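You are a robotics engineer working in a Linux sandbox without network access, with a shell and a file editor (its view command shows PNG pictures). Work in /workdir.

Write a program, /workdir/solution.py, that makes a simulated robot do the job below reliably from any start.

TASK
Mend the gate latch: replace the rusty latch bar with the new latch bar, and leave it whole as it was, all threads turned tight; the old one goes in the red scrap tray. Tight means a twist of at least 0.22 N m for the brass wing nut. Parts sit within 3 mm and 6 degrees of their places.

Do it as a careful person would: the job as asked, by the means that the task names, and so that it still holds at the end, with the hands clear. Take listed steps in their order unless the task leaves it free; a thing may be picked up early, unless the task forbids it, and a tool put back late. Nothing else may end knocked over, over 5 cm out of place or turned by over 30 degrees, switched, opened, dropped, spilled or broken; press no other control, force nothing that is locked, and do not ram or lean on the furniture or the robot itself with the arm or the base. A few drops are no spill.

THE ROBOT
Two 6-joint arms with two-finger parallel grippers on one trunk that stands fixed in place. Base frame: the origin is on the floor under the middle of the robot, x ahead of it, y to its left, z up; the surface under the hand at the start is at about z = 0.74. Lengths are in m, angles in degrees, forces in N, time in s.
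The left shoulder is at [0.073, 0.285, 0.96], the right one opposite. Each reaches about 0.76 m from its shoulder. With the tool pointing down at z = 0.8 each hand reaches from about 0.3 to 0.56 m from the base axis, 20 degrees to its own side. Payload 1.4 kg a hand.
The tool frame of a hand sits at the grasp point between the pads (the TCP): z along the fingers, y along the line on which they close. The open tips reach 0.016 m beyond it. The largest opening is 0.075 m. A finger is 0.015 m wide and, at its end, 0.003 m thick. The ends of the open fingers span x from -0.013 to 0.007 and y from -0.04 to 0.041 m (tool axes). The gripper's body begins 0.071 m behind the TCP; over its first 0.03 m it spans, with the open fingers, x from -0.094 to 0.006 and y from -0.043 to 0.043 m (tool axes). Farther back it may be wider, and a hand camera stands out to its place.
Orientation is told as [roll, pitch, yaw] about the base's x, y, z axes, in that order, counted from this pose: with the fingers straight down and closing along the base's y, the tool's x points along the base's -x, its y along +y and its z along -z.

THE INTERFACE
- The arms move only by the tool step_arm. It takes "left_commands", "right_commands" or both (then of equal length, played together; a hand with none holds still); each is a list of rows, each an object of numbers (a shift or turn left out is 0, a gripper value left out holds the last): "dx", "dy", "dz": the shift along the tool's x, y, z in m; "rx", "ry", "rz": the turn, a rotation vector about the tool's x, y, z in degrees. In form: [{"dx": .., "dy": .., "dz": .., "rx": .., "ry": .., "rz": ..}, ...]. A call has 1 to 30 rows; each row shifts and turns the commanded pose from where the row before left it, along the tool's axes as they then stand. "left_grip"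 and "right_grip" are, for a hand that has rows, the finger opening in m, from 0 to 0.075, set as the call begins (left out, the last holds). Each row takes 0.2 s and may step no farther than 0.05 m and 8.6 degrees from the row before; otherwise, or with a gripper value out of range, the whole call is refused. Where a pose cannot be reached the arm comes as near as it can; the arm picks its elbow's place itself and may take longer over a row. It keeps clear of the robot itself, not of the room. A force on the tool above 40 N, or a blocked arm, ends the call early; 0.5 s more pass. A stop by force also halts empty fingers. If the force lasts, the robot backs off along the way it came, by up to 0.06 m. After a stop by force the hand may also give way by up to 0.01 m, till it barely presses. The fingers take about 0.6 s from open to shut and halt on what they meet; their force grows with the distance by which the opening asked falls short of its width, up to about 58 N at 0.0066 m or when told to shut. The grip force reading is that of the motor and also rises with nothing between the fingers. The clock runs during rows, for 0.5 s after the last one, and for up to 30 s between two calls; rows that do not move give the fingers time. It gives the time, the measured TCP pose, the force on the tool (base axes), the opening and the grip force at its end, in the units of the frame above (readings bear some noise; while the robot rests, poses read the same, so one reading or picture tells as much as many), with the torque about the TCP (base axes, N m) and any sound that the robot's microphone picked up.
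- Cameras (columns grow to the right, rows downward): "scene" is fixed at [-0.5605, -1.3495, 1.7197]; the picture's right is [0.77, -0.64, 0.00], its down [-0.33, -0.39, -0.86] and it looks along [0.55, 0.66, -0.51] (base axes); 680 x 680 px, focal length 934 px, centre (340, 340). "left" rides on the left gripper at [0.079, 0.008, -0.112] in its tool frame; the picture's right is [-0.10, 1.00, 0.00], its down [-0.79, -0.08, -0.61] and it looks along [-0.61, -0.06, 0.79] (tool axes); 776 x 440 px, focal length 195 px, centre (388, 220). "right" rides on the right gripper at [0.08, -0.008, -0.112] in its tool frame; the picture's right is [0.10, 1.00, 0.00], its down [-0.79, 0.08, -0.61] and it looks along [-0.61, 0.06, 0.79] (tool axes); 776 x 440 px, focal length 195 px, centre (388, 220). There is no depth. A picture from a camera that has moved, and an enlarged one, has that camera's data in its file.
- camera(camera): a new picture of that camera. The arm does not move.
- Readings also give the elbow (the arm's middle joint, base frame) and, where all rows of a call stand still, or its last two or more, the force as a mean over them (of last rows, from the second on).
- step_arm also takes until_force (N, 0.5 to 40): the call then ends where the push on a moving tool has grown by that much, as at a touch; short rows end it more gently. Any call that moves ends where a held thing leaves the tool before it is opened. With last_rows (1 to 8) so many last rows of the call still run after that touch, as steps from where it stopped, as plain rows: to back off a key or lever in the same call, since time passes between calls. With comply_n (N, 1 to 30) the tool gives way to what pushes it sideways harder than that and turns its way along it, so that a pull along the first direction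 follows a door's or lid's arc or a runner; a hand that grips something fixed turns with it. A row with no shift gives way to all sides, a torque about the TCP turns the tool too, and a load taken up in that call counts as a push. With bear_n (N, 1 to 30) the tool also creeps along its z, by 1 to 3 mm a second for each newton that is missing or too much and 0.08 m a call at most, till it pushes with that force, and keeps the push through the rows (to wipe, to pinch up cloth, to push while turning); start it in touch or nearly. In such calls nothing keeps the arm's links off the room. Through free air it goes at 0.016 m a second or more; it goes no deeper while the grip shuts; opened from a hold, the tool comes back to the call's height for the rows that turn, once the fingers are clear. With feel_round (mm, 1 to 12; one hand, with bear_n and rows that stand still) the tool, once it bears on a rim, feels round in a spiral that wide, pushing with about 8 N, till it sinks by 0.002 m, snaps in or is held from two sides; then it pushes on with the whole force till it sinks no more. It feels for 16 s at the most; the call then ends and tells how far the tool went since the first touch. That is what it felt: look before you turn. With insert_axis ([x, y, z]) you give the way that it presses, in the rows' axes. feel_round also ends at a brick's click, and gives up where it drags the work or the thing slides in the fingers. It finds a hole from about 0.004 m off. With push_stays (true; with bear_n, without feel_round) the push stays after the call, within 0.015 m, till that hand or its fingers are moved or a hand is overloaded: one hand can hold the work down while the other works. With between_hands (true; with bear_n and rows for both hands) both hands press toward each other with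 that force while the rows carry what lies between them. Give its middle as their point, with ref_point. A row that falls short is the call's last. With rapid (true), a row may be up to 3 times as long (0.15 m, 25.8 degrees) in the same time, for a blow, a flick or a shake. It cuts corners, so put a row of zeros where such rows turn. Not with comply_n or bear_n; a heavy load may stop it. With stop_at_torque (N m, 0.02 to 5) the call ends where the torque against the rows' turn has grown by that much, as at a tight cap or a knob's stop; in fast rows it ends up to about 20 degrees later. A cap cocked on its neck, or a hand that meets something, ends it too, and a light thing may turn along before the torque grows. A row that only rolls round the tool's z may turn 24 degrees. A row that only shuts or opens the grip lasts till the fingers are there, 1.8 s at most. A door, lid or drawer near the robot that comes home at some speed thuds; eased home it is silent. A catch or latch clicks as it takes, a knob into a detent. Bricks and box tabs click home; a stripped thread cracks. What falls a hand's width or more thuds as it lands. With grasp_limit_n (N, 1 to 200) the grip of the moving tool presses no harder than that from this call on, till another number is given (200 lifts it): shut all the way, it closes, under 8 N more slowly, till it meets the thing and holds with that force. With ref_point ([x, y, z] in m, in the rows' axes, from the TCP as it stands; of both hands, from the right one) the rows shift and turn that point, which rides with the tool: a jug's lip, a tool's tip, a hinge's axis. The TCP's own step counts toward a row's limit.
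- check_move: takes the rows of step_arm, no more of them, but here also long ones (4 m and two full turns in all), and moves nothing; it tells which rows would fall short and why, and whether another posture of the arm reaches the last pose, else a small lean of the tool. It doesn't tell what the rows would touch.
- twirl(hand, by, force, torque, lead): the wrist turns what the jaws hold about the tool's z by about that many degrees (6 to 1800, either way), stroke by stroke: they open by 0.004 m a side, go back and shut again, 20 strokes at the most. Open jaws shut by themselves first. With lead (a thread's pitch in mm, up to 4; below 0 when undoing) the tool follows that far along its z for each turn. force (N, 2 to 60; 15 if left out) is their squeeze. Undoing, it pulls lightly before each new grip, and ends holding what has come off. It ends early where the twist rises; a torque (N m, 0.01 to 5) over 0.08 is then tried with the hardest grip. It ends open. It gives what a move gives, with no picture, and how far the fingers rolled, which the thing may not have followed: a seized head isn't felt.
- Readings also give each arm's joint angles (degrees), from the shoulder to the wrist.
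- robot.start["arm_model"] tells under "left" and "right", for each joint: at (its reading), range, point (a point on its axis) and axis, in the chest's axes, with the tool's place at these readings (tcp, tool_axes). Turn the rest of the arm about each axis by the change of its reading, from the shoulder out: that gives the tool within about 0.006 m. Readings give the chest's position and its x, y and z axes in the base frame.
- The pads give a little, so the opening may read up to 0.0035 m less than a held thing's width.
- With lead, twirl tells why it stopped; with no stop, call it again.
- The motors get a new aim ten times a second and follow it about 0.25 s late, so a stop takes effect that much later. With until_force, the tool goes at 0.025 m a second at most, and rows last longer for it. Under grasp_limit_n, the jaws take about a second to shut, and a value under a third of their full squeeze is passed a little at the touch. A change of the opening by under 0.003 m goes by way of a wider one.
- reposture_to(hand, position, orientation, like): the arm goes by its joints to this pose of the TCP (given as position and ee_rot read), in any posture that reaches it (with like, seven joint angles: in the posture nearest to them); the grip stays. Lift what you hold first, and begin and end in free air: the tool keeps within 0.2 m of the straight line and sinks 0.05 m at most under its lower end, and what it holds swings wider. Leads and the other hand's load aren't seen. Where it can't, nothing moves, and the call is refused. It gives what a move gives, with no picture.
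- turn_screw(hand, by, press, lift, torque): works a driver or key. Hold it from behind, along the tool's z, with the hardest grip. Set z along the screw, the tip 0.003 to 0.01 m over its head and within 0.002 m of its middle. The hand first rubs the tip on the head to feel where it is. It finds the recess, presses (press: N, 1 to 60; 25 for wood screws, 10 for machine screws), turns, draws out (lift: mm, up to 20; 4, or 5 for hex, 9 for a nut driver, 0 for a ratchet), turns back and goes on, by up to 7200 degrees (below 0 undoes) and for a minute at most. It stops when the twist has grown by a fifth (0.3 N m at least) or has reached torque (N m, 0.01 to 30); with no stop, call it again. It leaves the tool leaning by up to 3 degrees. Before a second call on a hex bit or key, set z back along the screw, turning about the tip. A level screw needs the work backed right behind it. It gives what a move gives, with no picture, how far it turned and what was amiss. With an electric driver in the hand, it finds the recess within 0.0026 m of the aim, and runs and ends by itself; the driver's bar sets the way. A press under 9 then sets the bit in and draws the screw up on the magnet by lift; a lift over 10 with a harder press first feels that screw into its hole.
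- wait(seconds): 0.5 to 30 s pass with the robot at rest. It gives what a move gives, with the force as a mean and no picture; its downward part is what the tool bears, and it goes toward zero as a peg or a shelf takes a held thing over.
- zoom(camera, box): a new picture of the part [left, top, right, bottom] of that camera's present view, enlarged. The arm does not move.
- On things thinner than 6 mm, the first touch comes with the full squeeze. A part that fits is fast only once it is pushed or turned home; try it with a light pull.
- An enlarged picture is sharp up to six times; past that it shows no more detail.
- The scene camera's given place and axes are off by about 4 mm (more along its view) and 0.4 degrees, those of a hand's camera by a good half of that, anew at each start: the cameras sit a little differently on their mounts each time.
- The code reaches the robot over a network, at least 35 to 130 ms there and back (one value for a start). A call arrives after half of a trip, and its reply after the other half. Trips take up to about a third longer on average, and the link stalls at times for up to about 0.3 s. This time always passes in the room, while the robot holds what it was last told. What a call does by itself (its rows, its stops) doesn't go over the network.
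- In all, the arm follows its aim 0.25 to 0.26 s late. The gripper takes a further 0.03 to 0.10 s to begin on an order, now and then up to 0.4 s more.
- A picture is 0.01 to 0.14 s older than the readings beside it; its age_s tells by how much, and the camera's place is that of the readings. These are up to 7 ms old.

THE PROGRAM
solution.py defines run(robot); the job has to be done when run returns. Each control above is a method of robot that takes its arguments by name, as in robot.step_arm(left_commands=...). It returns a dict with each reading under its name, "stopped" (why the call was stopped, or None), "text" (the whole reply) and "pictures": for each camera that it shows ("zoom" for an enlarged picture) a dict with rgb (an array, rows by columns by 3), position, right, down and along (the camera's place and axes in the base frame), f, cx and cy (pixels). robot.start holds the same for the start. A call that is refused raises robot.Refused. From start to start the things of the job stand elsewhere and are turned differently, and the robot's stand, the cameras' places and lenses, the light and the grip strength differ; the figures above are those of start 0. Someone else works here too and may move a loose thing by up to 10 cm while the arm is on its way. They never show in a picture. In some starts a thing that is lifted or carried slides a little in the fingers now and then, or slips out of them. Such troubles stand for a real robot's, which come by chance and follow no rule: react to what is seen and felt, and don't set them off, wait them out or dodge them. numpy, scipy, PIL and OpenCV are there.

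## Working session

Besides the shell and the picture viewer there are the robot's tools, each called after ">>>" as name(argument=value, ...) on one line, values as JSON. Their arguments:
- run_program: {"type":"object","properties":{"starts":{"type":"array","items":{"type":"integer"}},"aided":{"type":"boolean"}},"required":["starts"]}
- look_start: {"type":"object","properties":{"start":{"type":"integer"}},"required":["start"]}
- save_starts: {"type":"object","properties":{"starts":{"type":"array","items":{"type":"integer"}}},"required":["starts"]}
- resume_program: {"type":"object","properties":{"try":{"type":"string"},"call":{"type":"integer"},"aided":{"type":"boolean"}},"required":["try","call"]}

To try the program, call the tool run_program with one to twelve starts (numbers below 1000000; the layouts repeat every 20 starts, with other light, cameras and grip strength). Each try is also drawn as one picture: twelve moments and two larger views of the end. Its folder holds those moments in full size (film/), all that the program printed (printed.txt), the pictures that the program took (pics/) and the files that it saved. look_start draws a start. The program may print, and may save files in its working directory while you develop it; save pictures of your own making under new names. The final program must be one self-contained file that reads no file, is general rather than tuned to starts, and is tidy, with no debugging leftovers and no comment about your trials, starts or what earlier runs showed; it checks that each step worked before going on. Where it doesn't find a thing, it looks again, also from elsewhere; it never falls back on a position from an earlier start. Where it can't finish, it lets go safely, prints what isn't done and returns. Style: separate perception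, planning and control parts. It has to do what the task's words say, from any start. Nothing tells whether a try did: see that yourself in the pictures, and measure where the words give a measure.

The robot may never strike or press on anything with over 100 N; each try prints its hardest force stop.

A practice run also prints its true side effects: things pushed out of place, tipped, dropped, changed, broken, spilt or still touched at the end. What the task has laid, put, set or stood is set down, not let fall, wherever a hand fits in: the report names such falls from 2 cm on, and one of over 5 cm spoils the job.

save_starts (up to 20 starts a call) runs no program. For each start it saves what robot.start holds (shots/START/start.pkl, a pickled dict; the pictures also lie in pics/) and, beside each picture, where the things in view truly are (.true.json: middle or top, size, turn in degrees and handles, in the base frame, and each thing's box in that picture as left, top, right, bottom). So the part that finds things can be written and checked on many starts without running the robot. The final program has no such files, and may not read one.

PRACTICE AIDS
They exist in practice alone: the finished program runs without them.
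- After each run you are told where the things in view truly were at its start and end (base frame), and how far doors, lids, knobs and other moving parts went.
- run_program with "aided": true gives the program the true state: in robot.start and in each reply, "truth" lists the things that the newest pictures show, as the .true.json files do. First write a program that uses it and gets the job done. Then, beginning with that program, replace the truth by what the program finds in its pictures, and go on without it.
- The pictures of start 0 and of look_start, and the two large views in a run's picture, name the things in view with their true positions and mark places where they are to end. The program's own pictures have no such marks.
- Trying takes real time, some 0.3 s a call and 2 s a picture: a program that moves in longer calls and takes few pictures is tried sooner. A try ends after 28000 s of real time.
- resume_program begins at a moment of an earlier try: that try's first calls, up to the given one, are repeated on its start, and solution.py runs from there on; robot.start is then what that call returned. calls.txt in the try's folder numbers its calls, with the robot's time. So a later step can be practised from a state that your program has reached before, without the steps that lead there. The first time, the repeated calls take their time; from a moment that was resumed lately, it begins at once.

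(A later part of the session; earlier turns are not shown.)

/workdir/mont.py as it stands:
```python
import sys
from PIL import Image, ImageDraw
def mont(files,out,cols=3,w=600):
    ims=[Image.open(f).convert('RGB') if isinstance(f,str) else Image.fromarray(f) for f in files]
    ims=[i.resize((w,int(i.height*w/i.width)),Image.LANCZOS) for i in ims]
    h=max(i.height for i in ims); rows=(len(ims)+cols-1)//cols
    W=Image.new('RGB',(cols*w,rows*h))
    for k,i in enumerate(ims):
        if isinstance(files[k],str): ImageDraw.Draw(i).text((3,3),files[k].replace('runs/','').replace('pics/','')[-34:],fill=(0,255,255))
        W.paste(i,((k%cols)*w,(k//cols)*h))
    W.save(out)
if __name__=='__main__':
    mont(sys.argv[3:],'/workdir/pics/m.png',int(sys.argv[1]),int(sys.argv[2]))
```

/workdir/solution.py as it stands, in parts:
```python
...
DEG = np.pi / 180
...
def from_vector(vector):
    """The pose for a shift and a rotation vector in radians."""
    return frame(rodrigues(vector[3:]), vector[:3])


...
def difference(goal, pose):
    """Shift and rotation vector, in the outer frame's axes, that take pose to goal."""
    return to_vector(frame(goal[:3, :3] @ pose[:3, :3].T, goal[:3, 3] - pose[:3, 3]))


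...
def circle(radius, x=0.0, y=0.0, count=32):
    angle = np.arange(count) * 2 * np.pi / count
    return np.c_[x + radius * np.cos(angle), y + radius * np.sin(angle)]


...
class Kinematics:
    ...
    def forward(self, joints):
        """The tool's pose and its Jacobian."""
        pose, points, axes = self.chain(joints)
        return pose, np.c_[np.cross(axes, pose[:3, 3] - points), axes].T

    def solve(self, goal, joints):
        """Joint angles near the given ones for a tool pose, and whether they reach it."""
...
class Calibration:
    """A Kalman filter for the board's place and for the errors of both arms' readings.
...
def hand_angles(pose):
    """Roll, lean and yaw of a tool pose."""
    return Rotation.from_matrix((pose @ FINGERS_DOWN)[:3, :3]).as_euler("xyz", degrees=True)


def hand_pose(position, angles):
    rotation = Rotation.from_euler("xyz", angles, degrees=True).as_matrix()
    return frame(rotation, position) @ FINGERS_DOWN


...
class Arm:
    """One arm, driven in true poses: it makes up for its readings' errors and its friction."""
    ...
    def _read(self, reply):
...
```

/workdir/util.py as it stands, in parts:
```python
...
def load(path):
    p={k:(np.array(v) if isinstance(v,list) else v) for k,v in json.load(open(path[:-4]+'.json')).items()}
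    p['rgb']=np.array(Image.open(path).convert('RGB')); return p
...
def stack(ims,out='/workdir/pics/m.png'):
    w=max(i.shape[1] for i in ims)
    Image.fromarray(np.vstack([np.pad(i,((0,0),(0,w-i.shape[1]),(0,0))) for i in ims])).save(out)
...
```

```bash
cd /workdir && f(){ grep -v '^ *$' runs/008_start$1/printed.txt | sed 's/  */ /g'; }; f 6 | sed 's/lag.*//' | grep -A18 -m1 lifted | grep -v look | cut -c1-120; echo ...; f 6 | grep -E -m72 'tighten|!!|sound' | awk '{print}' | sed -E 's/\[[^]]* ([-0-9.]+) ?\] \[[^]]*\] \[[^]]* ([-0-9.]+) ?\]/\1 \2/; s/lag \[[^]]* ([-0-9.]+) ?\]/\1/' | cut -d' ' -f4- | paste -sd'|'; echo;  f 13 | sed 's/lag.*//' | grep -A18 -m1 lifted | grep -v look | cut -c1-120;  f 13 | grep -E 'tighten|!!|sound' | tail -22| sed -E 's/\[[^]]* ([-0-9.]+) ?\] \[[^]]*\] \[[^]]* ([-0-9.]+) ?\]/\1 \2/; s/lag \[[^]]* ([-0-9.]+) ?\]/\1/' | cut -d' ' -f4- | paste -sd'|'; f 7 | grep -A14 -m1 down | sed 's/lag.*//'| cut -c1-130; python3 mont.py 3 600 $(ls runs/008_start7/pics/*zoom.png | sed -n '1p;3p;9,12p')
```

```text
[162] 267.6 lifted [ 0.56 1.26 28.9 -0.02 0.18 95.36] [ 0. 0.4 -1.6] [ 0.03 0. -0.02] 0.0344 51.9 
 nut 0.91 [ 0.36 0.66 27.82 -0.3 0.65 95.74] in hand [-0.09 -0.58 -0.96 0.02 0.38 0.31]
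[172] 275.1 above [ 0.04 0.68 12.69 0.19 0.01 95.11] [-0.9 -0.6 0. ] [ 0. -0.02 -0.01] 0.0344 51.6 
 nut 0.97 [ 0.81 0.87 11.83 0.48 0.2 95.28] in hand [-0.03 -0.45 -1.09 0.36 -0.04 0.3 ]
[174] 276.2 lower 11 [ 0.44 -0.09 9. 0.2 0.19 94.92] [-1.6 -1.6 2.6] [-0.05 0.04 0. ] 0.0344 52.1 
[175] 277.0 lower 9 [ 0.16 0.21 8.79 0.28 0.13 94.99] [-1.7 -0.6 2.5] [-0.02 0.06 0. ] 0.0344 51.8 
[176] 277.8 lower 7 [ 0.25 0.35 8.69 0.28 0.13 94.91] [-1.6 -0.3 4.2] [-0.01 0.07 -0.02] 0.0344 52.1 
[177] 278.6 lower 5 [ 0.23 0.43 8.59 0.28 0.13 94.92] [-2.2 -0.8 6. ] [ 0.02 0.04 -0.02] 0.0344 51.7 
[178] 279.4 lower 3 [ 0.16 0.46 8.59 0.28 0.13 94.91] [-3.5 -0.6 6.8] [ 0.04 0.05 -0.02] 0.0344 51.6 
[179] 280.2 lower 1 [-0.12 0.29 8.49 0.28 0.13 94.97] [-1.8 -0.5 8.3] [0.03 0.06 0. ] 0.0344 51.8 
[180] 280.9 lower -1 [-0.14 0.38 8.4 0.28 0.13 94.97] [-2.7 -0.9 9.4] [0.06 0.04 0.04] 0.0344 52.1 
 nut 0.98 [ 0.06 0.02 7.69 -0.23 0.27 95.38] in hand [-0.15 -0.48 -1.3 -0.24 0.42 0.36]
[182] 286.9 turned [ 1.22 0.14 7.34 -0.01 -0.01 -84.5 ] [ 2.2 -0.6 2.9] [-0.11 -0.07 0.03] 0.0344 51.5 
[183] 287.9 pulled [ 1.9 -0.68 8.2 -0.08 -0.38 -84.71] [ 0.8 0.1 -8.6] [ 0.17 -0.27 0.06] 0.0344 51.8 
 nut 0.88 [ 0.33 0.12 6.46 -0.62 0.22 -85.46] in hand [ 0.32 -0.72 -1.48 -0.65 -0.24 -0.19]
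...
91 91.32 0.12 0.0344 52.3 0.53|87 87.13 0.05 0.0344 52.6 0.18|83 83.53 0.05 0.0344 52.6 0.54|79 79.73 0.08 0.0344 51.9 0.67|75 75.43 0.06 0.0344 52.4 0.42|71 71.83 0.04 0.0344 52.2 0.76|67 67.53 0.07 0.0344 51.9 0.46|63 63.63 0.07 0.0344 51.7 0.54|59 59.53 0.07 0.0344 51.9 0.49|55 55.43 0.08 0.0344 52.3 0.39|51 51.33 0.1 0.0344 52.0 0.38|47 47.63 0.03 0.0344 52.0 0.66|43 43.63 0.03 0.0344 52.0 0.6|39 39.43 0.07 0.0344 52.7 0.47|35 35.73 0.08 0.0344 51.9 0.79|31 31.43 0.07 0.0344 52.7 0.54|27 27.43 0.07 0.0344 51.9 0.54|23 23.73 0.09 0.0344 52.3 0.81|19 19.53 0.1 0.0344 52.3 0.65|15 15.73 0.08 0.0344 51.8 0.78|11 11.84 0.07 0.0344 51.7 0.88|7 7.74 0.09 0.0344 51.9 0.79|3 3.74 0.03 0.0344 51.8 0.86|-1 -0.56 0.11 0.0344 52.5 0.57|-5 -4.26 0.07 0.0344 51.9 0.78|-9 -8.36 0.05 0.0344 51.7 0.85|-13 -12.47 0.06 0.0344 52.5 0.74|-17 -16.26 0.03 0.0344 52.6 0.78|-21 -20.36 0.08 0.0344 52.0 0.77|-25 -24.47 0.07 0.0344 52.1 0.66|-29 -28.57 0.06 0.0344 51.6 0.59|-33 -32.27 0.06 0.0344 52.4 0.64|-37 -36.07 0.08 0.0344 51.7 0.86|-41 -40.38 0.07 0.0344 52.3 0.56|-45 -44.48 0.07 0.0344 52.7 0.58|-49 -48.48 0.03 0.0344 51.9 0.53|-53 -52.39 0.04 0.0344 51.8 0.69|-57 -56.4 0.06 0.0344 51.8 0.6|-61 -60.3 0.05 0.0344 51.9 0.73|-65 -64.21 0.06 0.0344 52.2 0.83|-69 -68.53 0.09 0.0344 52.4 0.46|-73 -72.44 0.07 0.0344 51.8 0.54|-77 -76.25 0.03 0.0344 52.4 0.81|-81 -80.8 0.06 0.0344 51.6 0.13|-85 -84.72 0.06 0.0344 52.0 0.19|91 90.92 0.07 0.0344 51.8 0.48|87 86.93 0.06 0.0344 51.4 0.37|83 83.42 0.01 0.0344 52.6 0.88|79 78.93 0.07 0.0344 52.0 0.33|75 75.32 0.03 0.0344 52.2 0.76|71 71.13 0.08 0.0344 51.7 0.52|67 67.23 0.06 0.0344 52.1 0.68|63 63.33 0.05 0.0344 51.8 0.77|59 59.13 0.06 0.0344 51.6 0.58|55 55.13 0.06 0.0344 52.0 0.6|51 51.33 0.08 0.0344 51.8 0.72|47 47.23 0.07 0.0344 52.0 0.65|43 43.43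 0.05 0.0344 52.0 0.74|39 39.23 0.08 0.0344 52.1 0.71|35 35.03 0.07 0.0344 51.9 0.55|31 31.33 0.09 0.0344 51.8 0.81|27 27.13 0.07 0.0344 52.3 0.65|23 23.33 0.07 0.0344 52.2 0.85|19 19.03 0.06 0.0344 52.5 0.6|15 15.13 0.05 0.0344 52.2 0.7|11 10.93 0.05 0.0344 52.2 0.54|7 7.33 0.04 0.0344 52.3 0.91|3 3.43 0. 0.0344 52.3 0.92|-1 -0.57 0.11 0.0344 51.3 0.81|-5 -4.67 0.02 0.0344 52.1 0.85|-9 -8.57 0.07 0.0344 51.8 0.96|-13 -12.57 0.08 0.0344 52.0 0.96

[129] 172.7 lifted [ 0.05 -0.5 28.65 -0.8 0.22 95.25] [-0.1 -0.5 -1.4] [-0.01 -0.01 -0.01] 0.0346 58.0 
 nut 0.9 [-0.45 -0.39 28.1 -1.29 0.32 95.95] in hand [-0.03 0.39 -0.25 -0.23 0.39 0.69]
[139] 180.0 above [ 0.31 -1.53 11.65 1.83 -2.2 94.9 ] [-0.5 -0.3 -1.3] [0.01 0.03 0.01] 0.0346 58.1 
 nut 0.94 [-0.37 -2.19 11.32 1.11 -1.89 95.98] in hand [-0.03 0.42 -0.28 -0.25 0.59 1.05]
[141] 180.9 lower 11 [-0.32 -1.41 10.37 2.12 -2.24 94.85] [-0.3 -0.7 0.7] [ 0. -0.01 -0.03] 0.0346 57.9 
[142] 181.7 lower 9 [ 0.07 1.48 9.56 2.4 -2.95 94.92] [-0.8 0.4 3.6] [0.03 0.04 0. ] 0.0346 57.4 
[143] 182.4 lower 7 [-0. 1.54 9.46 2.4 -2.95 94.9 ] [-0.3 -0.1 3.9] [0.09 0. 0. ] 0.0346 57.3 
[144] 183.2 lower 5 [-0.01 1.51 9.46 2.4 -2.95 94.96] [0.1 0.6 5.3] [ 0.04 0.05 -0.03] 0.0346 58.0 
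[145] 184.0 lower 3 [-0.02 1.54 9.36 2.4 -2.95 94.94] [ 1.2 -0.3 6.5] [0.06 0.07 0.01] 0.0346 57.4 
[146] 184.7 lower 1 [-0.02 1.54 9.26 2.4 -2.95 94.94] [-0.7 0.5 7.3] [ 0.08 0.07 -0.01] 0.0346 57.8 
[147] 185.5 lower -1 [-0.02 1.54 9.16 2.4 -2.95 94.94] [ 0.5 -0.2 9.2] [0.07 0.08 0.01] 0.0346 57.9 
 nut 0.97 [ 0.82 2.89 9.57 1.23 -3.52 96.19] in hand [-0.05 0.14 -0.18 -0.89 0.64 1.19]
[149] 191.0 wiggled [ 0.01 3.17 10.2 3.76 -3.94 95.06] [1.1 2. 4.8] [ 0.02 0.01 -0.01] 0.0346 57.9 
 nut 0.83 [-0.65 3.34 9.29 -0.38 -1.49 94.44] in hand [-0.06 0.22 -0.37 -1.05 0.11 -0.2 ]
[152] 195.2 turned [ -0.23 -0.73 7.19 -0.62 0.08 -84.42] [ 0.9 -0.9 1.2] [-0.02 -0.61 0.08] 0.0346 58.0 
88 87.3 0.1 0.0346 57.9 0.21|84 83.8 0.06 0.0346 58.0 0.75|80 79.61 0.07 0.0346 58.1 0.58|76 75.6 0.06 0.0346 57.6 0.54|72 71.5 0. 0.0346 58.1 0.42|68 67.6 0.1 0.0346 58.2 0.59|64 63.8 0.06 0.0346 57.9 0.72|60 59.59 0.1 0.0346 57.7 0.5|56 56. 0.07 0.0346 58.0 0.88|52 52.21 0.1 0.0346 58.3 1.07|48 48.21 0.14 0.0346 58.6 1.1|44 44.51 0.12 0.0346 57.8 1.35|40 40.82 0.2 0.0346 58.0 1.68|36 37.32 0.26 0.0346 57.7 2.11|32 33.62 0.31 0.0346 57.9 2.34|28 30.23 0.4 0.0346 57.6 2.89|24 26.73 0.47 0.0346 58.1 3.35|20 23.34 0.54 0.0346 58.6 3.92|16 19.74 0.63 0.0346 57.6 4.32|12 16.55 0.75 0.0346 57.8 5.02|8 13.15 0.86 0.0346 57.8 5.6|4 9.06 0.91 0.0346 57.3 5.41
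[58] 58.5 down [-1.17 0.89 0.59 0.06 0.1 0.07] [-1.2 -0.9 -1.5] [ 0.03 0. -0.02] 0.0462 0.1 
[60] 61.9 turned [-0.89 0.15 0.98 0.26 0.01 94.37] [-0.8 0.6 1.2] [-0.09 -0.21 -0.11] 0.0344 60.6 
[62] look 0.96 174 z=0.8 [-0.34 0.18 -0.08 0.04 0.02 0.11]
 nut 0.95 [-0.24 -0.13 0.13 0.14 -0.25 94.62] in hand [-0.4 -0.9 -0.77 -0.18 -0.08 -0.47]
 [63] !! ['right hand out of reach, approached as far as the arm can: row 13 (row 13: joint 6 at its end (1 is at the shoulder); s
 [64] !! ['right hand out of reach, approached as far as the arm can: row 1 (row 1: joint 6 at its end (1 is at the shoulder); sho
 [65] !! ['right hand out of reach, approached as far as the arm can: row 1 (row 1: joint 6 at its end (1 is at the shoulder); sho
 [66] !! ['right hand out of reach, approached as far as the arm can: row 1 (row 1: joint 6 at its end (1 is at the shoulder); sho
 [67] !! ['right hand out of reach, approached as far as the arm can: row 1 (row 1: joint 6 at its end (1 is at the shoulder); sho
 [68] !! ['right hand out of reach, approached as far as the arm can: row 1 (row 1: joint 6 at its end (1 is at the shoulder); sho
 [69] !! ['right hand out of reach, approached as far as the arm can: row 1 (row 1: joint 6 at its end (1 is at the shoulder); sho
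 [70] !! ['right hand out of reach, approached as far as the arm can: row 1 (row 1: joint 6 at its end (1 is at the shoulder); sho
 [71] !! ['right hand out of reach, approached as far as the arm can: row 1 (row 1: joint 6 at its end (1 is at the shoulder); sho
[71] 73.2 back [ 4.84 1.73 0.7 -0.75 0.39 -82.1 ] [ 1.5 0.8 -0.9] [-0.01 -0.01 -0.03] 0.0465 0.0 
[73] 77.6 turned [-3.8 0.64 1.26 0.92 0.62 94.44] [1.7 4. 0.3] [-0.2 -0.38 -0.08] 0.0344 60.3 
```

View /workdir/pics/m.png

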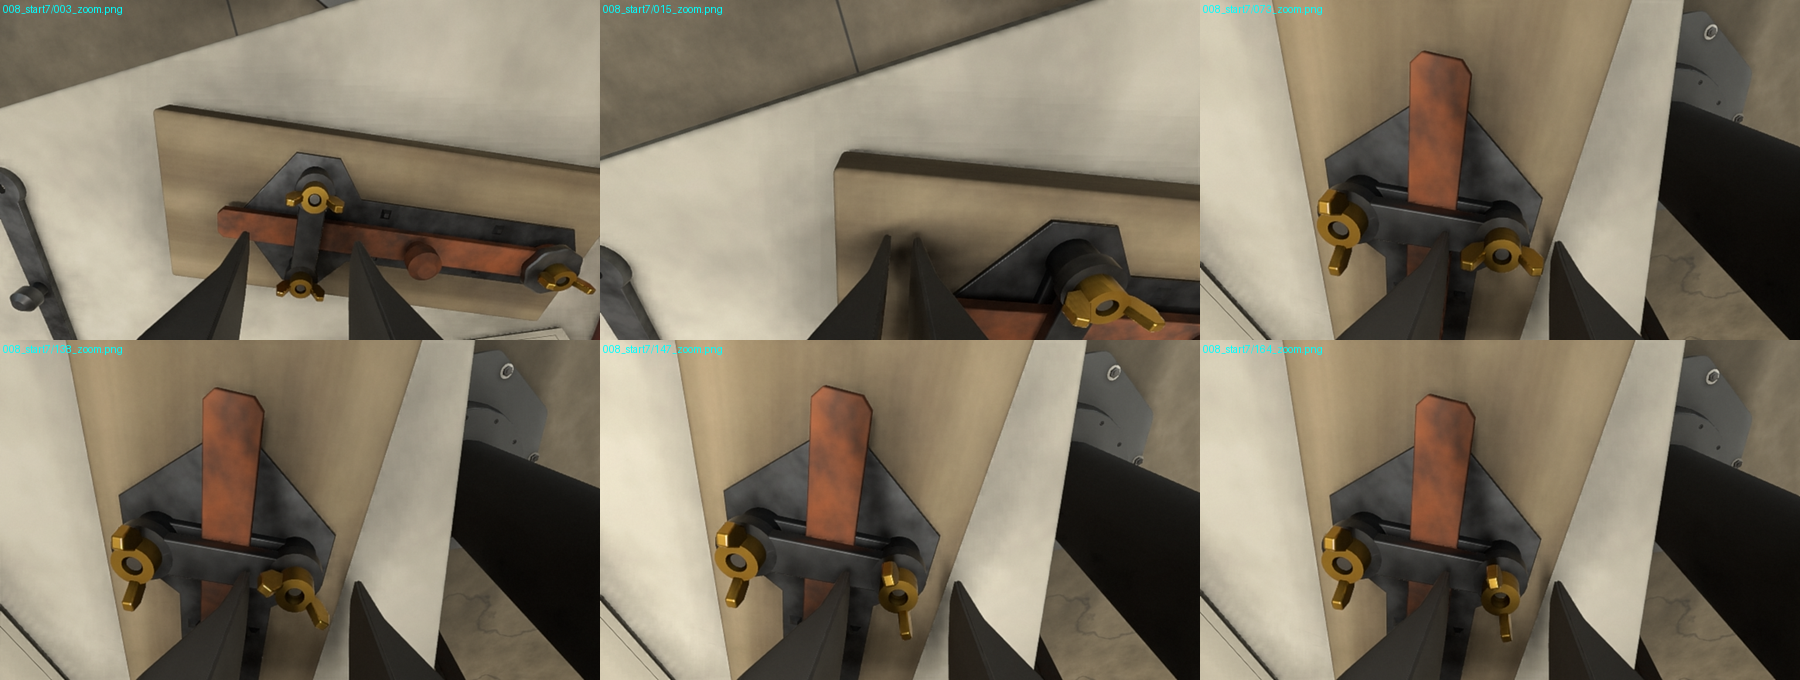

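```bash
cd /workdir && f(){ grep -v '^ *$' runs/008_start$1/printed.txt | sed 's/  */ /g'; }; f 6 | grep -E 'tighten|!!|sound' | tail -n +73 | head -48 | sed -E 's/\[[^]]* ([-0-9.]+) ?\] \[[^]]*\] \[[^]]* ([-0-9.]+) ?\]/\1 \2/; s/lag \[[^]]* ([-0-9.]+) ?\]/\1/' | cut -d' ' -f4- | paste -sd'|'; f 6 | grep '!!' | head -5;  f 6 | grep -B1 '^ nut' | grep -v -- -- | tail -14 | cut -c1-70; python3 - <<'E'
import pickle
from solution import *
np.set_printoptions(suppress=True, linewidth=200, precision=2)
rows=[]
for s in(7,6,17,13):
  st=pickle.load(open(f'shots/{s}/start.pkl','rb')); log=pickle.load(open(f'runs/008_start{s}/log.pkl','rb'))
  class R: start=st
  a=Arm(R,'right',Calibration()); P=a.read_pose.copy(); c=a.joints.copy()
  print({k for _,_,o in log for k in o}-set(st))
  for n,(name,kw,o) in enumerate(log[:58 if s==7 else 390],1):
    if name!='step_arm' or 'right_commands' not in kw: continue
    for r in kw['right_commands']:
        P=P@from_vector(np.array([r[k] for k in('dx','dy','dz','rx','ry','rz')])*[1,1,1,DEG,DEG,DEG]); c,_=a.kinematics.solve(P,c)
    a._read(o); J=a.kinematics.forward(a.joints)[1]; rows.append(np.r_[c-a.joints,J.T@np.r_[a.force,a.torque]])
rows=np.array(rows)
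for j in range(6):
    m=abs(rows[:,j])>1.1*DEG
    if m.sum()>3: print(j,m.sum(),np.polyfit(rows[m,j],rows[m,6+j],1),np.corrcoef(rows[m,j],rows[m,6+j])[0,1])
print(a.kinematics.limits/DEG, a.kinematics.points,a.kinematics.axes,a.kinematics.tool,a.kinematics.home/DEG)
E
```

```text
-17 -16.37 0.03 0.0344 52.4 1.07|-21 -20.47 0.09 0.0344 52.0 0.98|-25 -24.67 0.06 0.0344 51.9 0.87|-29 -28.77 0.03 0.0344 52.4 0.7|-33 -32.57 0.06 0.0344 51.8 0.83|-37 -36.68 0.06 0.0344 52.3 0.85|-41 -40.78 0.05 0.0344 51.7 0.75|-45 -44.58 0.03 0.0344 52.2 0.92|-49 -48.59 0.1 0.0344 52.5 0.93|-53 -52.79 0.01 0.0344 51.8 0.72|-57 -56.3 0.06 0.0344 52.3 1.23|-61 -61. 0.02 0.0344 51.8 0.49|-65 -64.51 0.06 0.0344 52.0 1.08|-69 -69.22 0.08 0.0344 51.8 0.16|-73 -72.83 0.08 0.0344 52.6 0.54|-77 -76.85 0.1 0.0344 51.9 0.73|-81 -80.96 0.08 0.0344 51.9 0.37|-85 -84.98 0.05 0.0344 51.7 0.32|91 91.32 0.14 0.0344 51.4 0.33|87 87.62 0.15 0.0344 52.2 0.58|83 84.32 0.11 0.0344 52.0 1.22|79 80.62 0.24 0.0344 52.3 1.46|75 77.02 0.27 0.0344 51.9 1.89|71 73.62 0.32 0.0344 51.6 2.42|67 70.22 0.39 0.0344 52.1 2.91|63 66.83 0.5 0.0344 52.5 3.36|59 63.32 0.54 0.0344 52.0 3.86|55 59.83 0.62 0.0344 52.1 4.29|51 56.53 0.7 0.0344 52.1 4.91|47 52.83 0.89 0.0344 51.3 5.19|43 48.83 0.81 0.0344 51.6 5.26|39 43.93 0.68 0.0344 51.8 4.47|35 38.93 0.55 0.0341 49.8 3.57|31 33.13 0.29 0.0335 45.5 1.94|27 28.33 0.08 0.0325 42.1 1.24|23 23.53 0.04 0.031 43.9 0.38|19 18.72 -0.18 0.0295 49.8 -0.2|15 13.82 -0.29 0.0279 41.5 -0.9|11 8.73 -0.25 0.0152 52.4 -1.97|7 7.43 0.07 0.0149 52.2 0.45|3 5.43 0.36 0.0149 52.2 2.29|-1 1.84 0.36 0.0149 51.6 2.58|-5 -1.66 0.58 0.0149 52.0 2.99|-9 -5.26 0.47 0.0152 51.6 3.36|-13 -9.26 0.49 0.0152 52.1 3.53|-17 -13.06 0.59 0.0155 51.8 3.72|-21 -17.56 0.52 0.0158 51.6 3.13|-25 -22.06 0.38 0.0158 52.4 2.76
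[275] look 0.91 141 z=0.9 [-0.18 -0. -0.12 -0.01 0.03 0.02]
 nut 0.88 [ 0.14 0.1 2.28 -0.27 0.4 -84.11] in hand [ 0.34 0.9 1.04 -0
[287] look 0.92 139 z=0.9 [-0.18 0.09 -0.01 -0. 0.03 -0.01]
 nut 0.9 [ -0.05 0.09 2.09 0.18 0.47 -85.08] in hand [-0.08 -0.06 2.3 
[298] look 0.92 141 z=1.0 [ 0.03 -0.05 0.24 0. 0.01 -0.02]
 nut 0.89 [ 0.28 0.14 0.84 -0.32 0.04 -84.7 ] in hand [ 0.41 0.97 1.01
[356] look 0.93 138 z=0.9 [-0.19 -0.22 0.05 -0.02 0.02 0.03]
 nut 0.92 [ 0.31 0.17 0.24 -0.29 0.4 -85.08] in hand [-0.24 0.69 2.34 
[412] look 0.92 138 z=0.7 [ 0.02 0.18 -0.04 0.03 -0.01 -0.03]
 nut 0.89 [ 0.23 0.18 -0.18 -0.15 0.11 -84.67] in hand [-0.27 1.18 2.2
[470] look 0.26 138 z=11.4 [ 1.52 2.85 0.14 0.36 -0.33 -0.14]
 nut 0.18 [ 0.25 -1.18 -0.66 0.75 0.85 -66.22] in hand [ 0.49 2.04 1.4
[532] look 0.90 168 z=24.2 [-5.06 3.74 0.44 0.88 0.01 2.49]
 nut 0.57 [ 0.3 -0.9 -0.94 0.52 0.07 -92.96] in hand [42.46 7.68 2.88 
{"left joints allow a turn about the tool's z of", 'right hand out of reach, approached as far as the arm can', '2.16 times; it has an f, cx and cy of its own', "right joints allow a turn about the tool's z of", 'truth', 'right_mean force', 'left_mean force'}
{"left joints allow a turn about the tool's z of", '2.16 times; it has an f, cx and cy of its own', "right joints allow a turn about the tool's z of", 'truth', 'right_mean force', 'left_mean force'}
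{"left joints allow a turn about the tool's z of", '2.16 times; it has an f, cx and cy of its own', "right joints allow a turn about the tool's z of", 'truth', 'right_mean force', 'left_mean force'}
{"left joints allow a turn about the tool's z of", '2.16 times; it has an f, cx and cy of its own', "right joints allow a turn about the tool's z of", 'truth', 'right_mean force', 'left_mean force'}
1 144 [-56.12  -0.87] -0.8558331101044259
2 25 [-71.13   0.01] -0.953418763218249
3 43 [-8.    0.13] -0.7274047413835161
4 8 [-10.79  -0.09] -0.8950932740633881
5 29 [-9.43  0.11] -0.9485885934192357
[[-148.  -88.    2.  -88.    2. -118.]
 [ 173.  118.  175.   88.  178.  118.]] [[ 0.06 -0.3   0.92]
 [ 0.08 -0.29  0.96]
 [ 0.14 -0.28  1.22]
 [ 0.38 -0.2   1.21]
 [ 0.42 -0.19  1.13]
 [ 0.38 -0.2   1.1 ]] [[ 0.    0.    1.  ]
 [-0.28  0.96  0.  ]
 [-0.28  0.96  0.  ]
 [-0.28  0.96  0.  ]
 [-0.96 -0.28  0.  ]
 [-0.    0.   -1.  ]] [[-1.   -0.   -0.    0.34]
 [-0.    1.    0.   -0.2 ]
 [ 0.    0.   -1.    0.97]
 [ 0.    0.    0.    1.  ]] [16.49 13.79 92.47 73.91 89.7  16.46]
```

```bash
cd /workdir
cat > t11.py <<'E'
import pickle
from solution import *
np.set_printoptions(suppress=True, linewidth=200, precision=2)
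rows=[];long=[]
for s in(7,6,17,13):
  st=pickle.load(open(f'shots/{s}/start.pkl','rb')); log=pickle.load(open(f'runs/008_start{s}/log.pkl','rb'))
  class R: start=st
  a=Arm(R,'right',Calibration()); P=a.read_pose.copy(); c=a.joints.copy()
  for n,(name,kw,o) in enumerate(log[:58 if s==7 else 290],1):
    if name!='step_arm' or 'right_commands' not in kw: continue
    q0,c0,o0=a.joints,c,a.opening
    for r in kw['right_commands']:
        cp=c;P=P@from_vector(np.array([r[k] for k in('dx','dy','dz','rx','ry','rz')])*[1,1,1,DEG,DEG,DEG]); c,_=a.kinematics.solve(P,c)
    a._read(o)
    if o0>.044 and a.opening>.044:
        (rows if len(kw['right_commands'])==1 else long).append(np.array([c-q0,a.joints-q0,c0-q0,c-cp,c-a.joints,np.full(6,s*DEG)])/DEG)
rows=np.array(rows);long=np.array(long);print(len(rows),len(long))
ims=[]
for D,xi,yi,sx in((rows,0,1,100),(long,3,4,100)):
  row=[]
  for j in range(6):
    im=np.full((260,260,3),255,np.uint8); cv2.line(im,(130,0),(130,260),(180,)*3);cv2.line(im,(0,130),(260,130),(180,)*3);cv2.line(im,(0,260),(260,0),(220,)*3);cv2.rectangle(im,(30,30),(230,230),(200,)*3)
    for r in D: cv2.circle(im,(int(130+np.clip(sx*r[xi,j],-120,120)),int(130-100*r[yi,j])),2,{7:(0,0,0),6:(255,0,0),17:(0,160,0),13:(0,0,255)}[round(r[5,0])],-1)
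    row.append(im)
  ims.append(np.hstack(row))
cv2.imwrite('pics/m.png',np.vstack(ims)[...,::-1])
X=np.c_[rows[:,0],rows[:,2],np.ones(len(rows))]
for j in range(6):
    w=np.linalg.lstsq(X,rows[:,1,j],rcond=None)[0]; print(j,w,np.std(rows[:,1,j]-X@w).round(3),np.std(rows[:,1,j]).round(3))
E
python3 t11.py
```

```text
279 86
0 [ 0.53  0.01 -0.01 -0.03  0.1   0.   -0.42 -0.02 -0.03 -0.02 -0.07 -0.03 -0.02] 0.085 0.127
1 [ 0.02  0.2  -0.06 -0.23 -0.2   0.06 -0.09 -0.09  0.04  0.32  0.33 -0.05  0.04] 0.105 0.156
2 [ 0.06  0.06  0.46  0.22  0.22 -0.21  0.02 -0.   -0.15 -0.29 -0.38  0.17 -0.01] 0.13 0.217
3 [-0.04 -0.08 -0.13  0.47  0.06  0.18 -0.12  0.06  0.03 -0.16  0.12 -0.17  0.02] 0.145 0.203
4 [ 0.05  0.01  0.01  0.07  0.53  0.01 -0.07 -0.01 -0.02 -0.05 -0.39 -0.01 -0.  ] 0.072 0.091
5 [ 0.    0.   -0.02 -0.06  0.11  0.49 -0.18 -0.03 -0.02 -0.02 -0.11 -0.19 -0.  ] 0.098 0.125
```

View /workdir/pics/m.png

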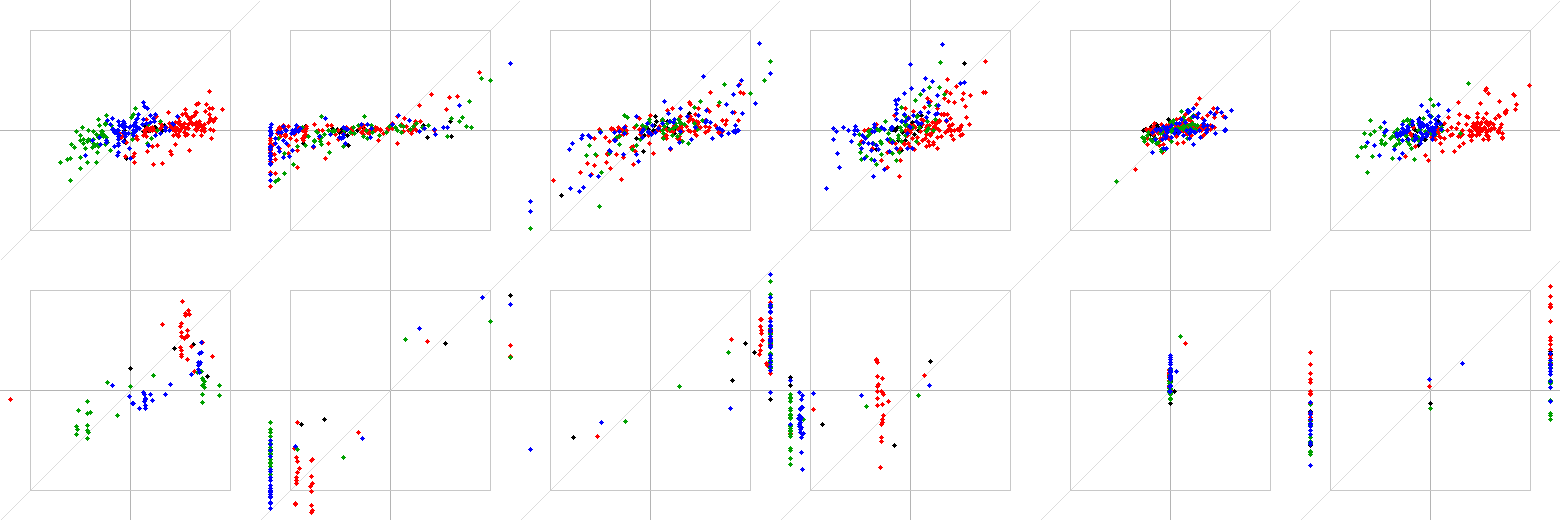

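```bash
cd /workdir && sed -n 5,8p runs/008_start13/calls.txt | cut -c1-250; cat > t12.py <<'E'
import pickle
from solution import *
np.set_printoptions(suppress=True, linewidth=200, precision=2)
ims=[]
for s in(6,17,13):
  st=pickle.load(open(f'shots/{s}/start.pkl','rb')); log=pickle.load(open(f'runs/008_start{s}/log.pkl','rb'))
  class R: start=st
  a=Arm(R,'right',Calibration()); P=a.read_pose.copy(); c=a.joints.copy()
  im=np.full((300,1600,3),255,np.uint8); cv2.line(im,(0,150),(1600,150),(150,)*3);cv2.line(im,(0,0),(1600,0),(0,)*3)
  for n,(name,kw,o) in enumerate(log[:320],1):
    if name!='step_arm' or 'right_commands' not in kw: continue
    for r in kw['right_commands']:
        P=P@from_vector(np.array([r[k] for k in('dx','dy','dz','rx','ry','rz')])*[1,1,1,DEG,DEG,DEG]); c,_=a.kinematics.solve(P,c)
    a._read(o); d=(c-a.joints)/DEG
    if len(kw['right_commands'])>3: cv2.line(im,(5*n,0),(5*n,300),(225,)*3)
    for j,col in((0,(0,0,255)),(4,(0,160,0))): cv2.circle(im,(5*n,int(150-120*d[j])),3,col,-1 if a.opening>.044 else 1)
  ims.append(im)
cv2.imwrite('pics/m.png',np.vstack(ims))
print(log[60][2]['text'])
E
python3 t12.py
```

```text
5 7.1 s zoom
6 8.1 s step_arm
7 8.8 s step_arm
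8 9.6 s step_arm
clock: 81.3
left_position: [0.2768, 0.3028, 0.9475]
left_ee_rot: [0.3, 0.4, 0.2]
left_wrist_force: [-0.4, 0.4, -0.3]
left_ft_torque: [0.02, 0.02, 0.01]
left_opening: 0.0749
left_gripper_force: 0.1
left_joint angles: [-0.5, -1.5, 0.0, 113.5, 68.4, 90.3, -0.3]
left_elbow: [0.0731, 0.3001, 1.2241]
right_position: [0.3932, -0.1929, 0.8135]
right_ee_rot: [-3.0, -0.7, -86.4]
right_wrist_force: [2.7, 0.4, -1.6]
right_ft_torque: [0.06, 0.02, 0.02]
right_opening: 0.0457
right_gripper_force: 0.1
right_joint angles: [10.8, 28.0, 0.0, 109.2, 45.9, 90.4, 97.3]
right_elbow: [0.2009, -0.2731, 1.1929]
right joints allow a turn about the tool's z of: [10.0, -220.0]
chest position: [-0.0, -0.0, 0.9601]
chest axes: [[1.0, 0.0, 0.0], [0.0, 1.0, 0.0], [0.0, 0.0, 1.0]]
```

View /workdir/pics/m.png

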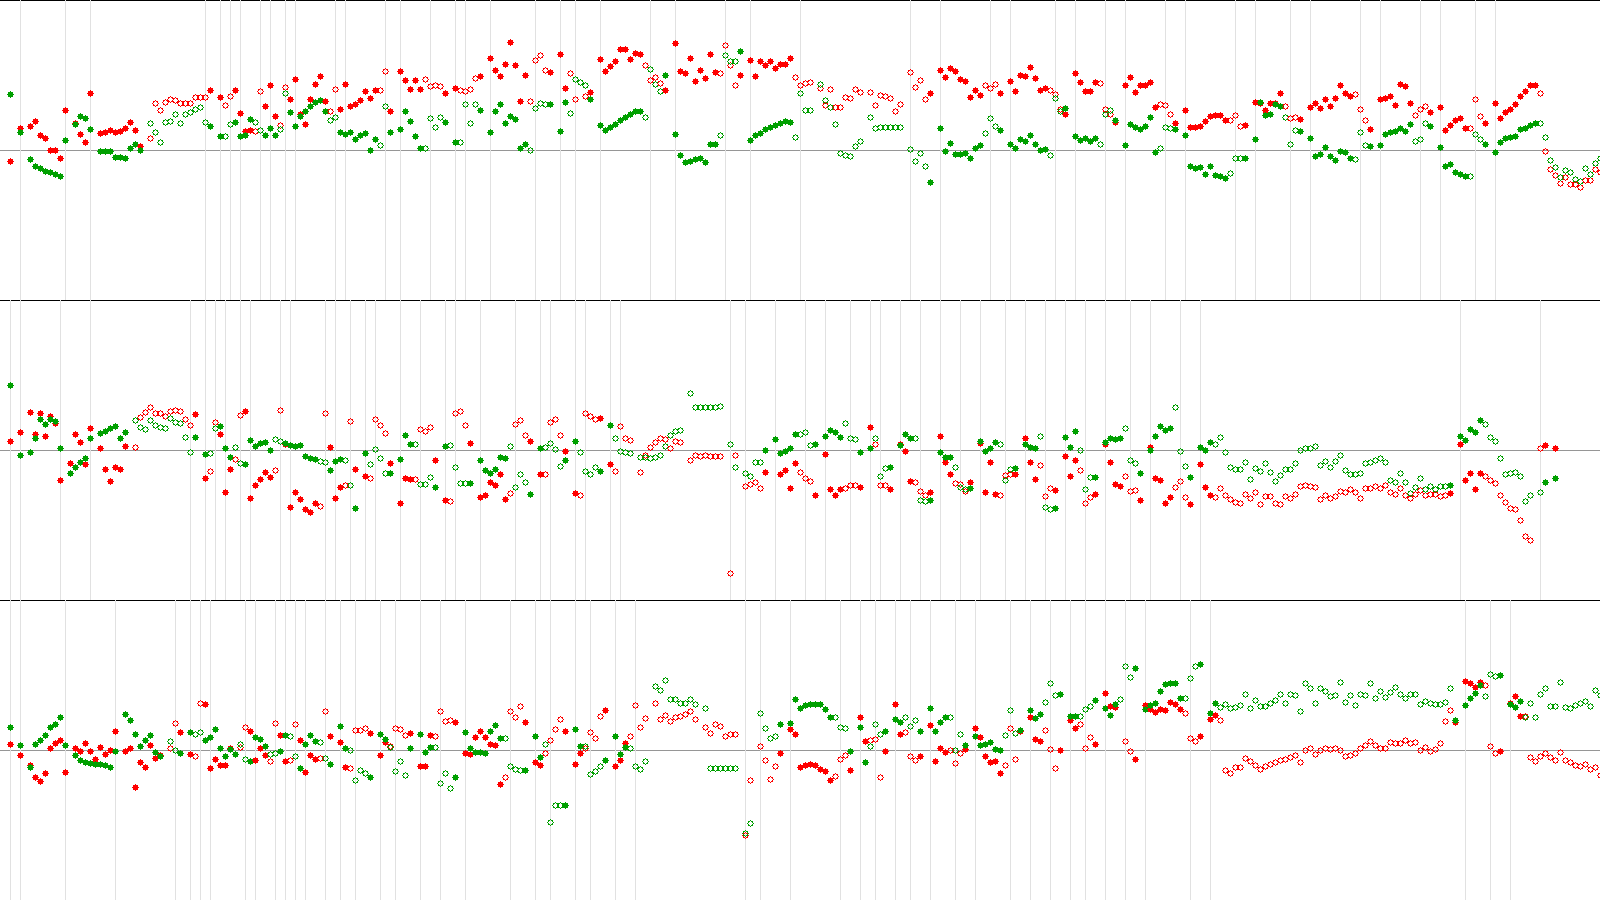

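```bash
cd /workdir && cat > t13.py <<'E'
import pickle
from solution import *
np.set_printoptions(suppress=True, linewidth=200, precision=3)
data=[]
for s in(6,17,13):
  st=pickle.load(open(f'shots/{s}/start.pkl','rb')); log=pickle.load(open(f'runs/008_start{s}/log.pkl','rb'))
  class R: start=st
  a=Arm(R,'right',Calibration()); P=a.read_pose.copy(); L=[]
  for n,(name,kw,o) in enumerate(log[:290],1):
    if name!='step_arm' or 'right_commands' not in kw: continue
    q0,o0=a.joints,a.opening; a._read(o)
    L.append((np.array([[r[k] for k in('dx','dy','dz','rx','ry','rz')] for r in kw['right_commands']]),a.read_pose,np.linalg.inv(a.kinematics.forward(a.joints)[1]),(a.joints-q0)/DEG,o0>.044 and a.opening>.044))
  data.append((P,L))
def test(name,row=lambda r:r,each=lambda P:P,end=lambda P:P):
  lag=[];dq=[]
  for P,L in data:
    for rows,read,Ji,d,free in L:
        for r in rows: P=each(P@from_vector(row(r)*[1,1,1,DEG,DEG,DEG]))
        P=end(P)
        if free and len(rows)==1: lag.append(Ji@difference(P,read)/DEG); dq.append(d)
  lag=np.array(lag);dq=np.array(dq)
  print(name,lag.std(0),np.array([np.corrcoef(lag[:,j]+dq[:,j],dq[:,j])[0,1] for j in range(6)]))
def rp(n,m): return lambda P:hand_pose(P[:3,3].round(n),hand_angles(P).round(m))
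test('none')
for n,m in((3,5),(4,5),(3,1),(4,1),(7,1),(3,2)):
    test(f'end{n,m}',end=rp(n,m)); test(f'each{n,m}',each=rp(n,m)); test(f'row{n,m}',row=lambda r:np.r_[r[:3].round(n),r[3:].round(m)])
E
python3 t13.py
```

```text
none [0.34  0.519 0.358 0.274 0.166 0.341] [0.514 0.67  0.739 0.529 0.543 0.492]
end(3, 5) [0.59  0.794 0.783 0.709 0.17  0.597] [0.482 0.539 0.404 0.267 0.537 0.4  ]
each(3, 5) [1.05  2.506 2.55  2.654 0.169 1.032] [0.441 0.209 0.173 0.083 0.539 0.332]
row(3, 5) [2.012 4.334 4.248 1.102 0.176 2.055] [-0.326  0.275  0.124  0.132  0.535 -0.045]
end(4, 5) [0.315 0.508 0.367 0.293 0.165 0.31 ] [0.526 0.68  0.736 0.505 0.544 0.515]
each(4, 5) [0.258 0.488 0.394 0.334 0.165 0.243] [0.575 0.669 0.707 0.456 0.543 0.57 ]
row(4, 5) [0.171 0.459 0.356 0.284 0.167 0.192] [0.656 0.692 0.72  0.51  0.541 0.589]
end(3, 1) [0.44  0.675 0.562 0.89  0.338 0.287] [0.524 0.535 0.5   0.235 0.274 0.439]
each(3, 1) [0.778 2.413 2.463 2.576 0.992 0.822] [0.447 0.222 0.192 0.067 0.069 0.301]
row(3, 1) [2.156 3.289 2.561 2.209 0.558 2.528] [-0.299  0.286  0.17   0.091  0.176 -0.016]
end(4, 1) [0.256 0.517 0.613 0.699 0.339 0.345] [0.605 0.545 0.478 0.264 0.273 0.268]
each(4, 1) [0.578 0.6   0.517 0.809 1.01  0.797] [0.08  0.602 0.6   0.211 0.067 0.056]
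row(4, 1) [0.381 0.951 1.515 1.798 0.554 0.927] [0.384 0.135 0.171 0.123 0.17  0.204]
end(7, 1) [0.253 0.499 0.611 0.711 0.34  0.37 ] [0.592 0.565 0.478 0.261 0.272 0.248]
each(7, 1) [0.323 0.615 0.521 0.711 1.005 0.633] [0.249 0.607 0.584 0.235 0.068 0.127]
row(7, 1) [0.547 0.956 1.56  1.857 0.557 1.034] [0.361 0.16  0.175 0.12  0.169 0.23 ]
end(3, 2) [0.591 0.795 0.784 0.727 0.172 0.589] [0.485 0.538 0.402 0.261 0.538 0.401]
each(3, 2) [1.162 2.425 2.523 2.352 0.175 1.181] [0.447 0.2   0.176 0.088 0.535 0.317]
row(3, 2) [2.021 4.266 4.143 1.149 0.155 2.04 ] [-0.323  0.277  0.127  0.127  0.572 -0.049]
```

```bash
cd /workdir && python3 - <<'E'
s=open('t13.py').read(); s=s[:s.index("test('none')")]
exec(s)
for m in(2,3,5): test(f'row4,{m}',row=lambda r:np.r_[r[:3].round(4),r[3:].round(m)])
for m in(3,4): test(f'row4,rad{m}',row=lambda r:np.r_[r[:3].round(4),(r[3:]*DEG).round(m)/DEG])
for m in(1,2,3): test(f'row4,eul{m}',row=lambda r:np.r_[r[:3].round(4),Rotation.from_euler('xyz',Rotation.from_rotvec(r[3:]*DEG).as_euler('xyz',degrees=True).round(m),degrees=True).as_rotvec()/DEG])
test('row4+end4',row=lambda r:np.r_[r[:3].round(4),r[3:].round(2)],end=rp(4,5))
test('row4+each4',row=lambda r:np.r_[r[:3].round(4),r[3:].round(2)],each=rp(4,5))
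E
```

```text
row4,2 [0.174 0.422 0.304 0.198 0.147 0.155] [0.652 0.716 0.782 0.652 0.577 0.651]
row4,3 [0.169 0.459 0.355 0.283 0.166 0.186] [0.658 0.693 0.721 0.512 0.542 0.594]
row4,5 [0.171 0.459 0.356 0.284 0.167 0.192] [0.656 0.692 0.72  0.51  0.541 0.589]
row4,rad3 [0.285 0.811 0.941 1.087 0.364 0.296] [0.53  0.477 0.331 0.179 0.237 0.292]
row4,rad4 [0.152 0.46  0.348 0.254 0.17  0.198] [0.676 0.695 0.733 0.545 0.518 0.562]
row4,eul1 [0.41  0.9   1.398 1.666 0.621 0.763] [0.504 0.183 0.211 0.126 0.215 0.268]
row4,eul2 [0.151 0.461 0.352 0.291 0.195 0.142] [0.673 0.692 0.722 0.498 0.479 0.662]
row4,eul3 [0.169 0.456 0.351 0.279 0.169 0.186] [0.659 0.694 0.725 0.517 0.537 0.597]
row4+end4 [0.194 0.442 0.312 0.225 0.148 0.173] [0.612 0.698 0.773 0.611 0.576 0.618]
row4+each4 [0.228 0.567 0.656 0.271 0.148 0.21 ] [0.601 0.596 0.51  0.517 0.577 0.557]
```

```bash
cd /workdir && python3 - <<'E'
s=open('t13.py').read(); s=s[:s.index("test('none')")]
exec(s)
R=lambda r:np.r_[r[:3].round(4),r[3:].round(2)]
for n,m in((7,1),(7,2),(4,2),(4,1)):
  test(f'end{n,m}',row=R,end=rp(n,m));test(f'each{n,m}',row=R,each=rp(n,m))
E
sed -i "s/np.array(\[r\[k\] for k in/np.array([round(r[k],4 if k[0]=='d' else 2) for k in/" t11.py t12.py; python3 t11.py; cp pics/m.png pics/a.png; python3 t12.py; python3 -c "
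from util import *
stack([np.array(Image.open('pics/a.png')),np.array(Image.open('pics/m.png').resize((1560,500)))])"
```

```text
end(7, 1) [0.162 0.445 0.582 0.647 0.341 0.409] [0.627 0.577 0.476 0.274 0.269 0.114]
each(7, 1) [0.223 0.421 0.52  0.556 0.296 0.483] [0.598 0.651 0.543 0.333 0.35  0.266]
end(7, 2) [0.181 0.427 0.31  0.213 0.152 0.163] [0.65  0.713 0.776 0.623 0.573 0.639]
each(7, 2) [0.169 0.426 0.318 0.197 0.167 0.171] [0.662 0.711 0.767 0.65  0.549 0.554]
end(4, 2) [0.205 0.434 0.312 0.249 0.152 0.184] [0.625 0.706 0.774 0.571 0.573 0.611]
each(4, 2) [0.213 0.556 0.652 0.315 0.169 0.205] [0.63  0.599 0.514 0.458 0.545 0.518]
end(4, 1) [0.186 0.5   0.632 0.666 0.343 0.424] [0.589 0.523 0.44  0.271 0.268 0.107]
each(4, 1) [0.25  0.422 0.642 0.64  0.297 0.494] [0.612 0.657 0.488 0.287 0.349 0.278]
279 86
0 [ 0.53  0.01 -0.02 -0.05  0.04  0.01 -0.35 -0.03 -0.01  0.02  0.01  0.02 -0.02] 0.083 0.127
1 [-0.    0.22 -0.07 -0.21 -0.2   0.05 -0.1  -0.06 -0.    0.2   0.29 -0.03  0.03] 0.102 0.156
2 [ 0.05  0.05  0.48  0.21  0.23 -0.2   0.04 -0.05 -0.11 -0.17 -0.31  0.12  0.01] 0.127 0.217
3 [-0.07 -0.08 -0.12  0.48  0.03  0.22 -0.11  0.07  0.06 -0.08  0.04 -0.15  0.01] 0.141 0.203
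4 [ 0.03  0.    0.01  0.05  0.5   0.01 -0.03 -0.01 -0.   -0.03 -0.34  0.02 -0.01] 0.071 0.091
5 [ 0.01  0.01 -0.01 -0.05  0.06  0.55 -0.11 -0.03 -0.01  0.   -0.11 -0.13 -0.01] 0.092 0.125
clock: 81.3
left_position: [0.2768, 0.3028, 0.9475]
left_ee_rot: [0.3, 0.4, 0.2]
left_wrist_force: [-0.4, 0.4, -0.3]
left_ft_torque: [0.02, 0.02, 0.01]
left_opening: 0.0749
left_gripper_force: 0.1
left_joint angles: [-0.5, -1.5, 0.0, 113.5, 68.4, 90.3, -0.3]
left_elbow: [0.0731, 0.3001, 1.2241]
right_position: [0.3932, -0.1929, 0.8135]
right_ee_rot: [-3.0, -0.7, -86.4]
right_wrist_force: [2.7, 0.4, -1.6]
right_ft_torque: [0.06, 0.02, 0.02]
right_opening: 0.0457
right_gripper_force: 0.1
right_joint angles: [10.8, 28.0, 0.0, 109.2, 45.9, 90.4, 97.3]
right_elbow: [0.2009, -0.2731, 1.1929]
right joints allow a turn about the tool's z of: [10.0, -220.0]
chest position: [-0.0, -0.0, 0.9601]
chest axes: [[1.0, 0.0, 0.0], [0.0, 1.0, 0.0], [0.0, 0.0, 1.0]]
```

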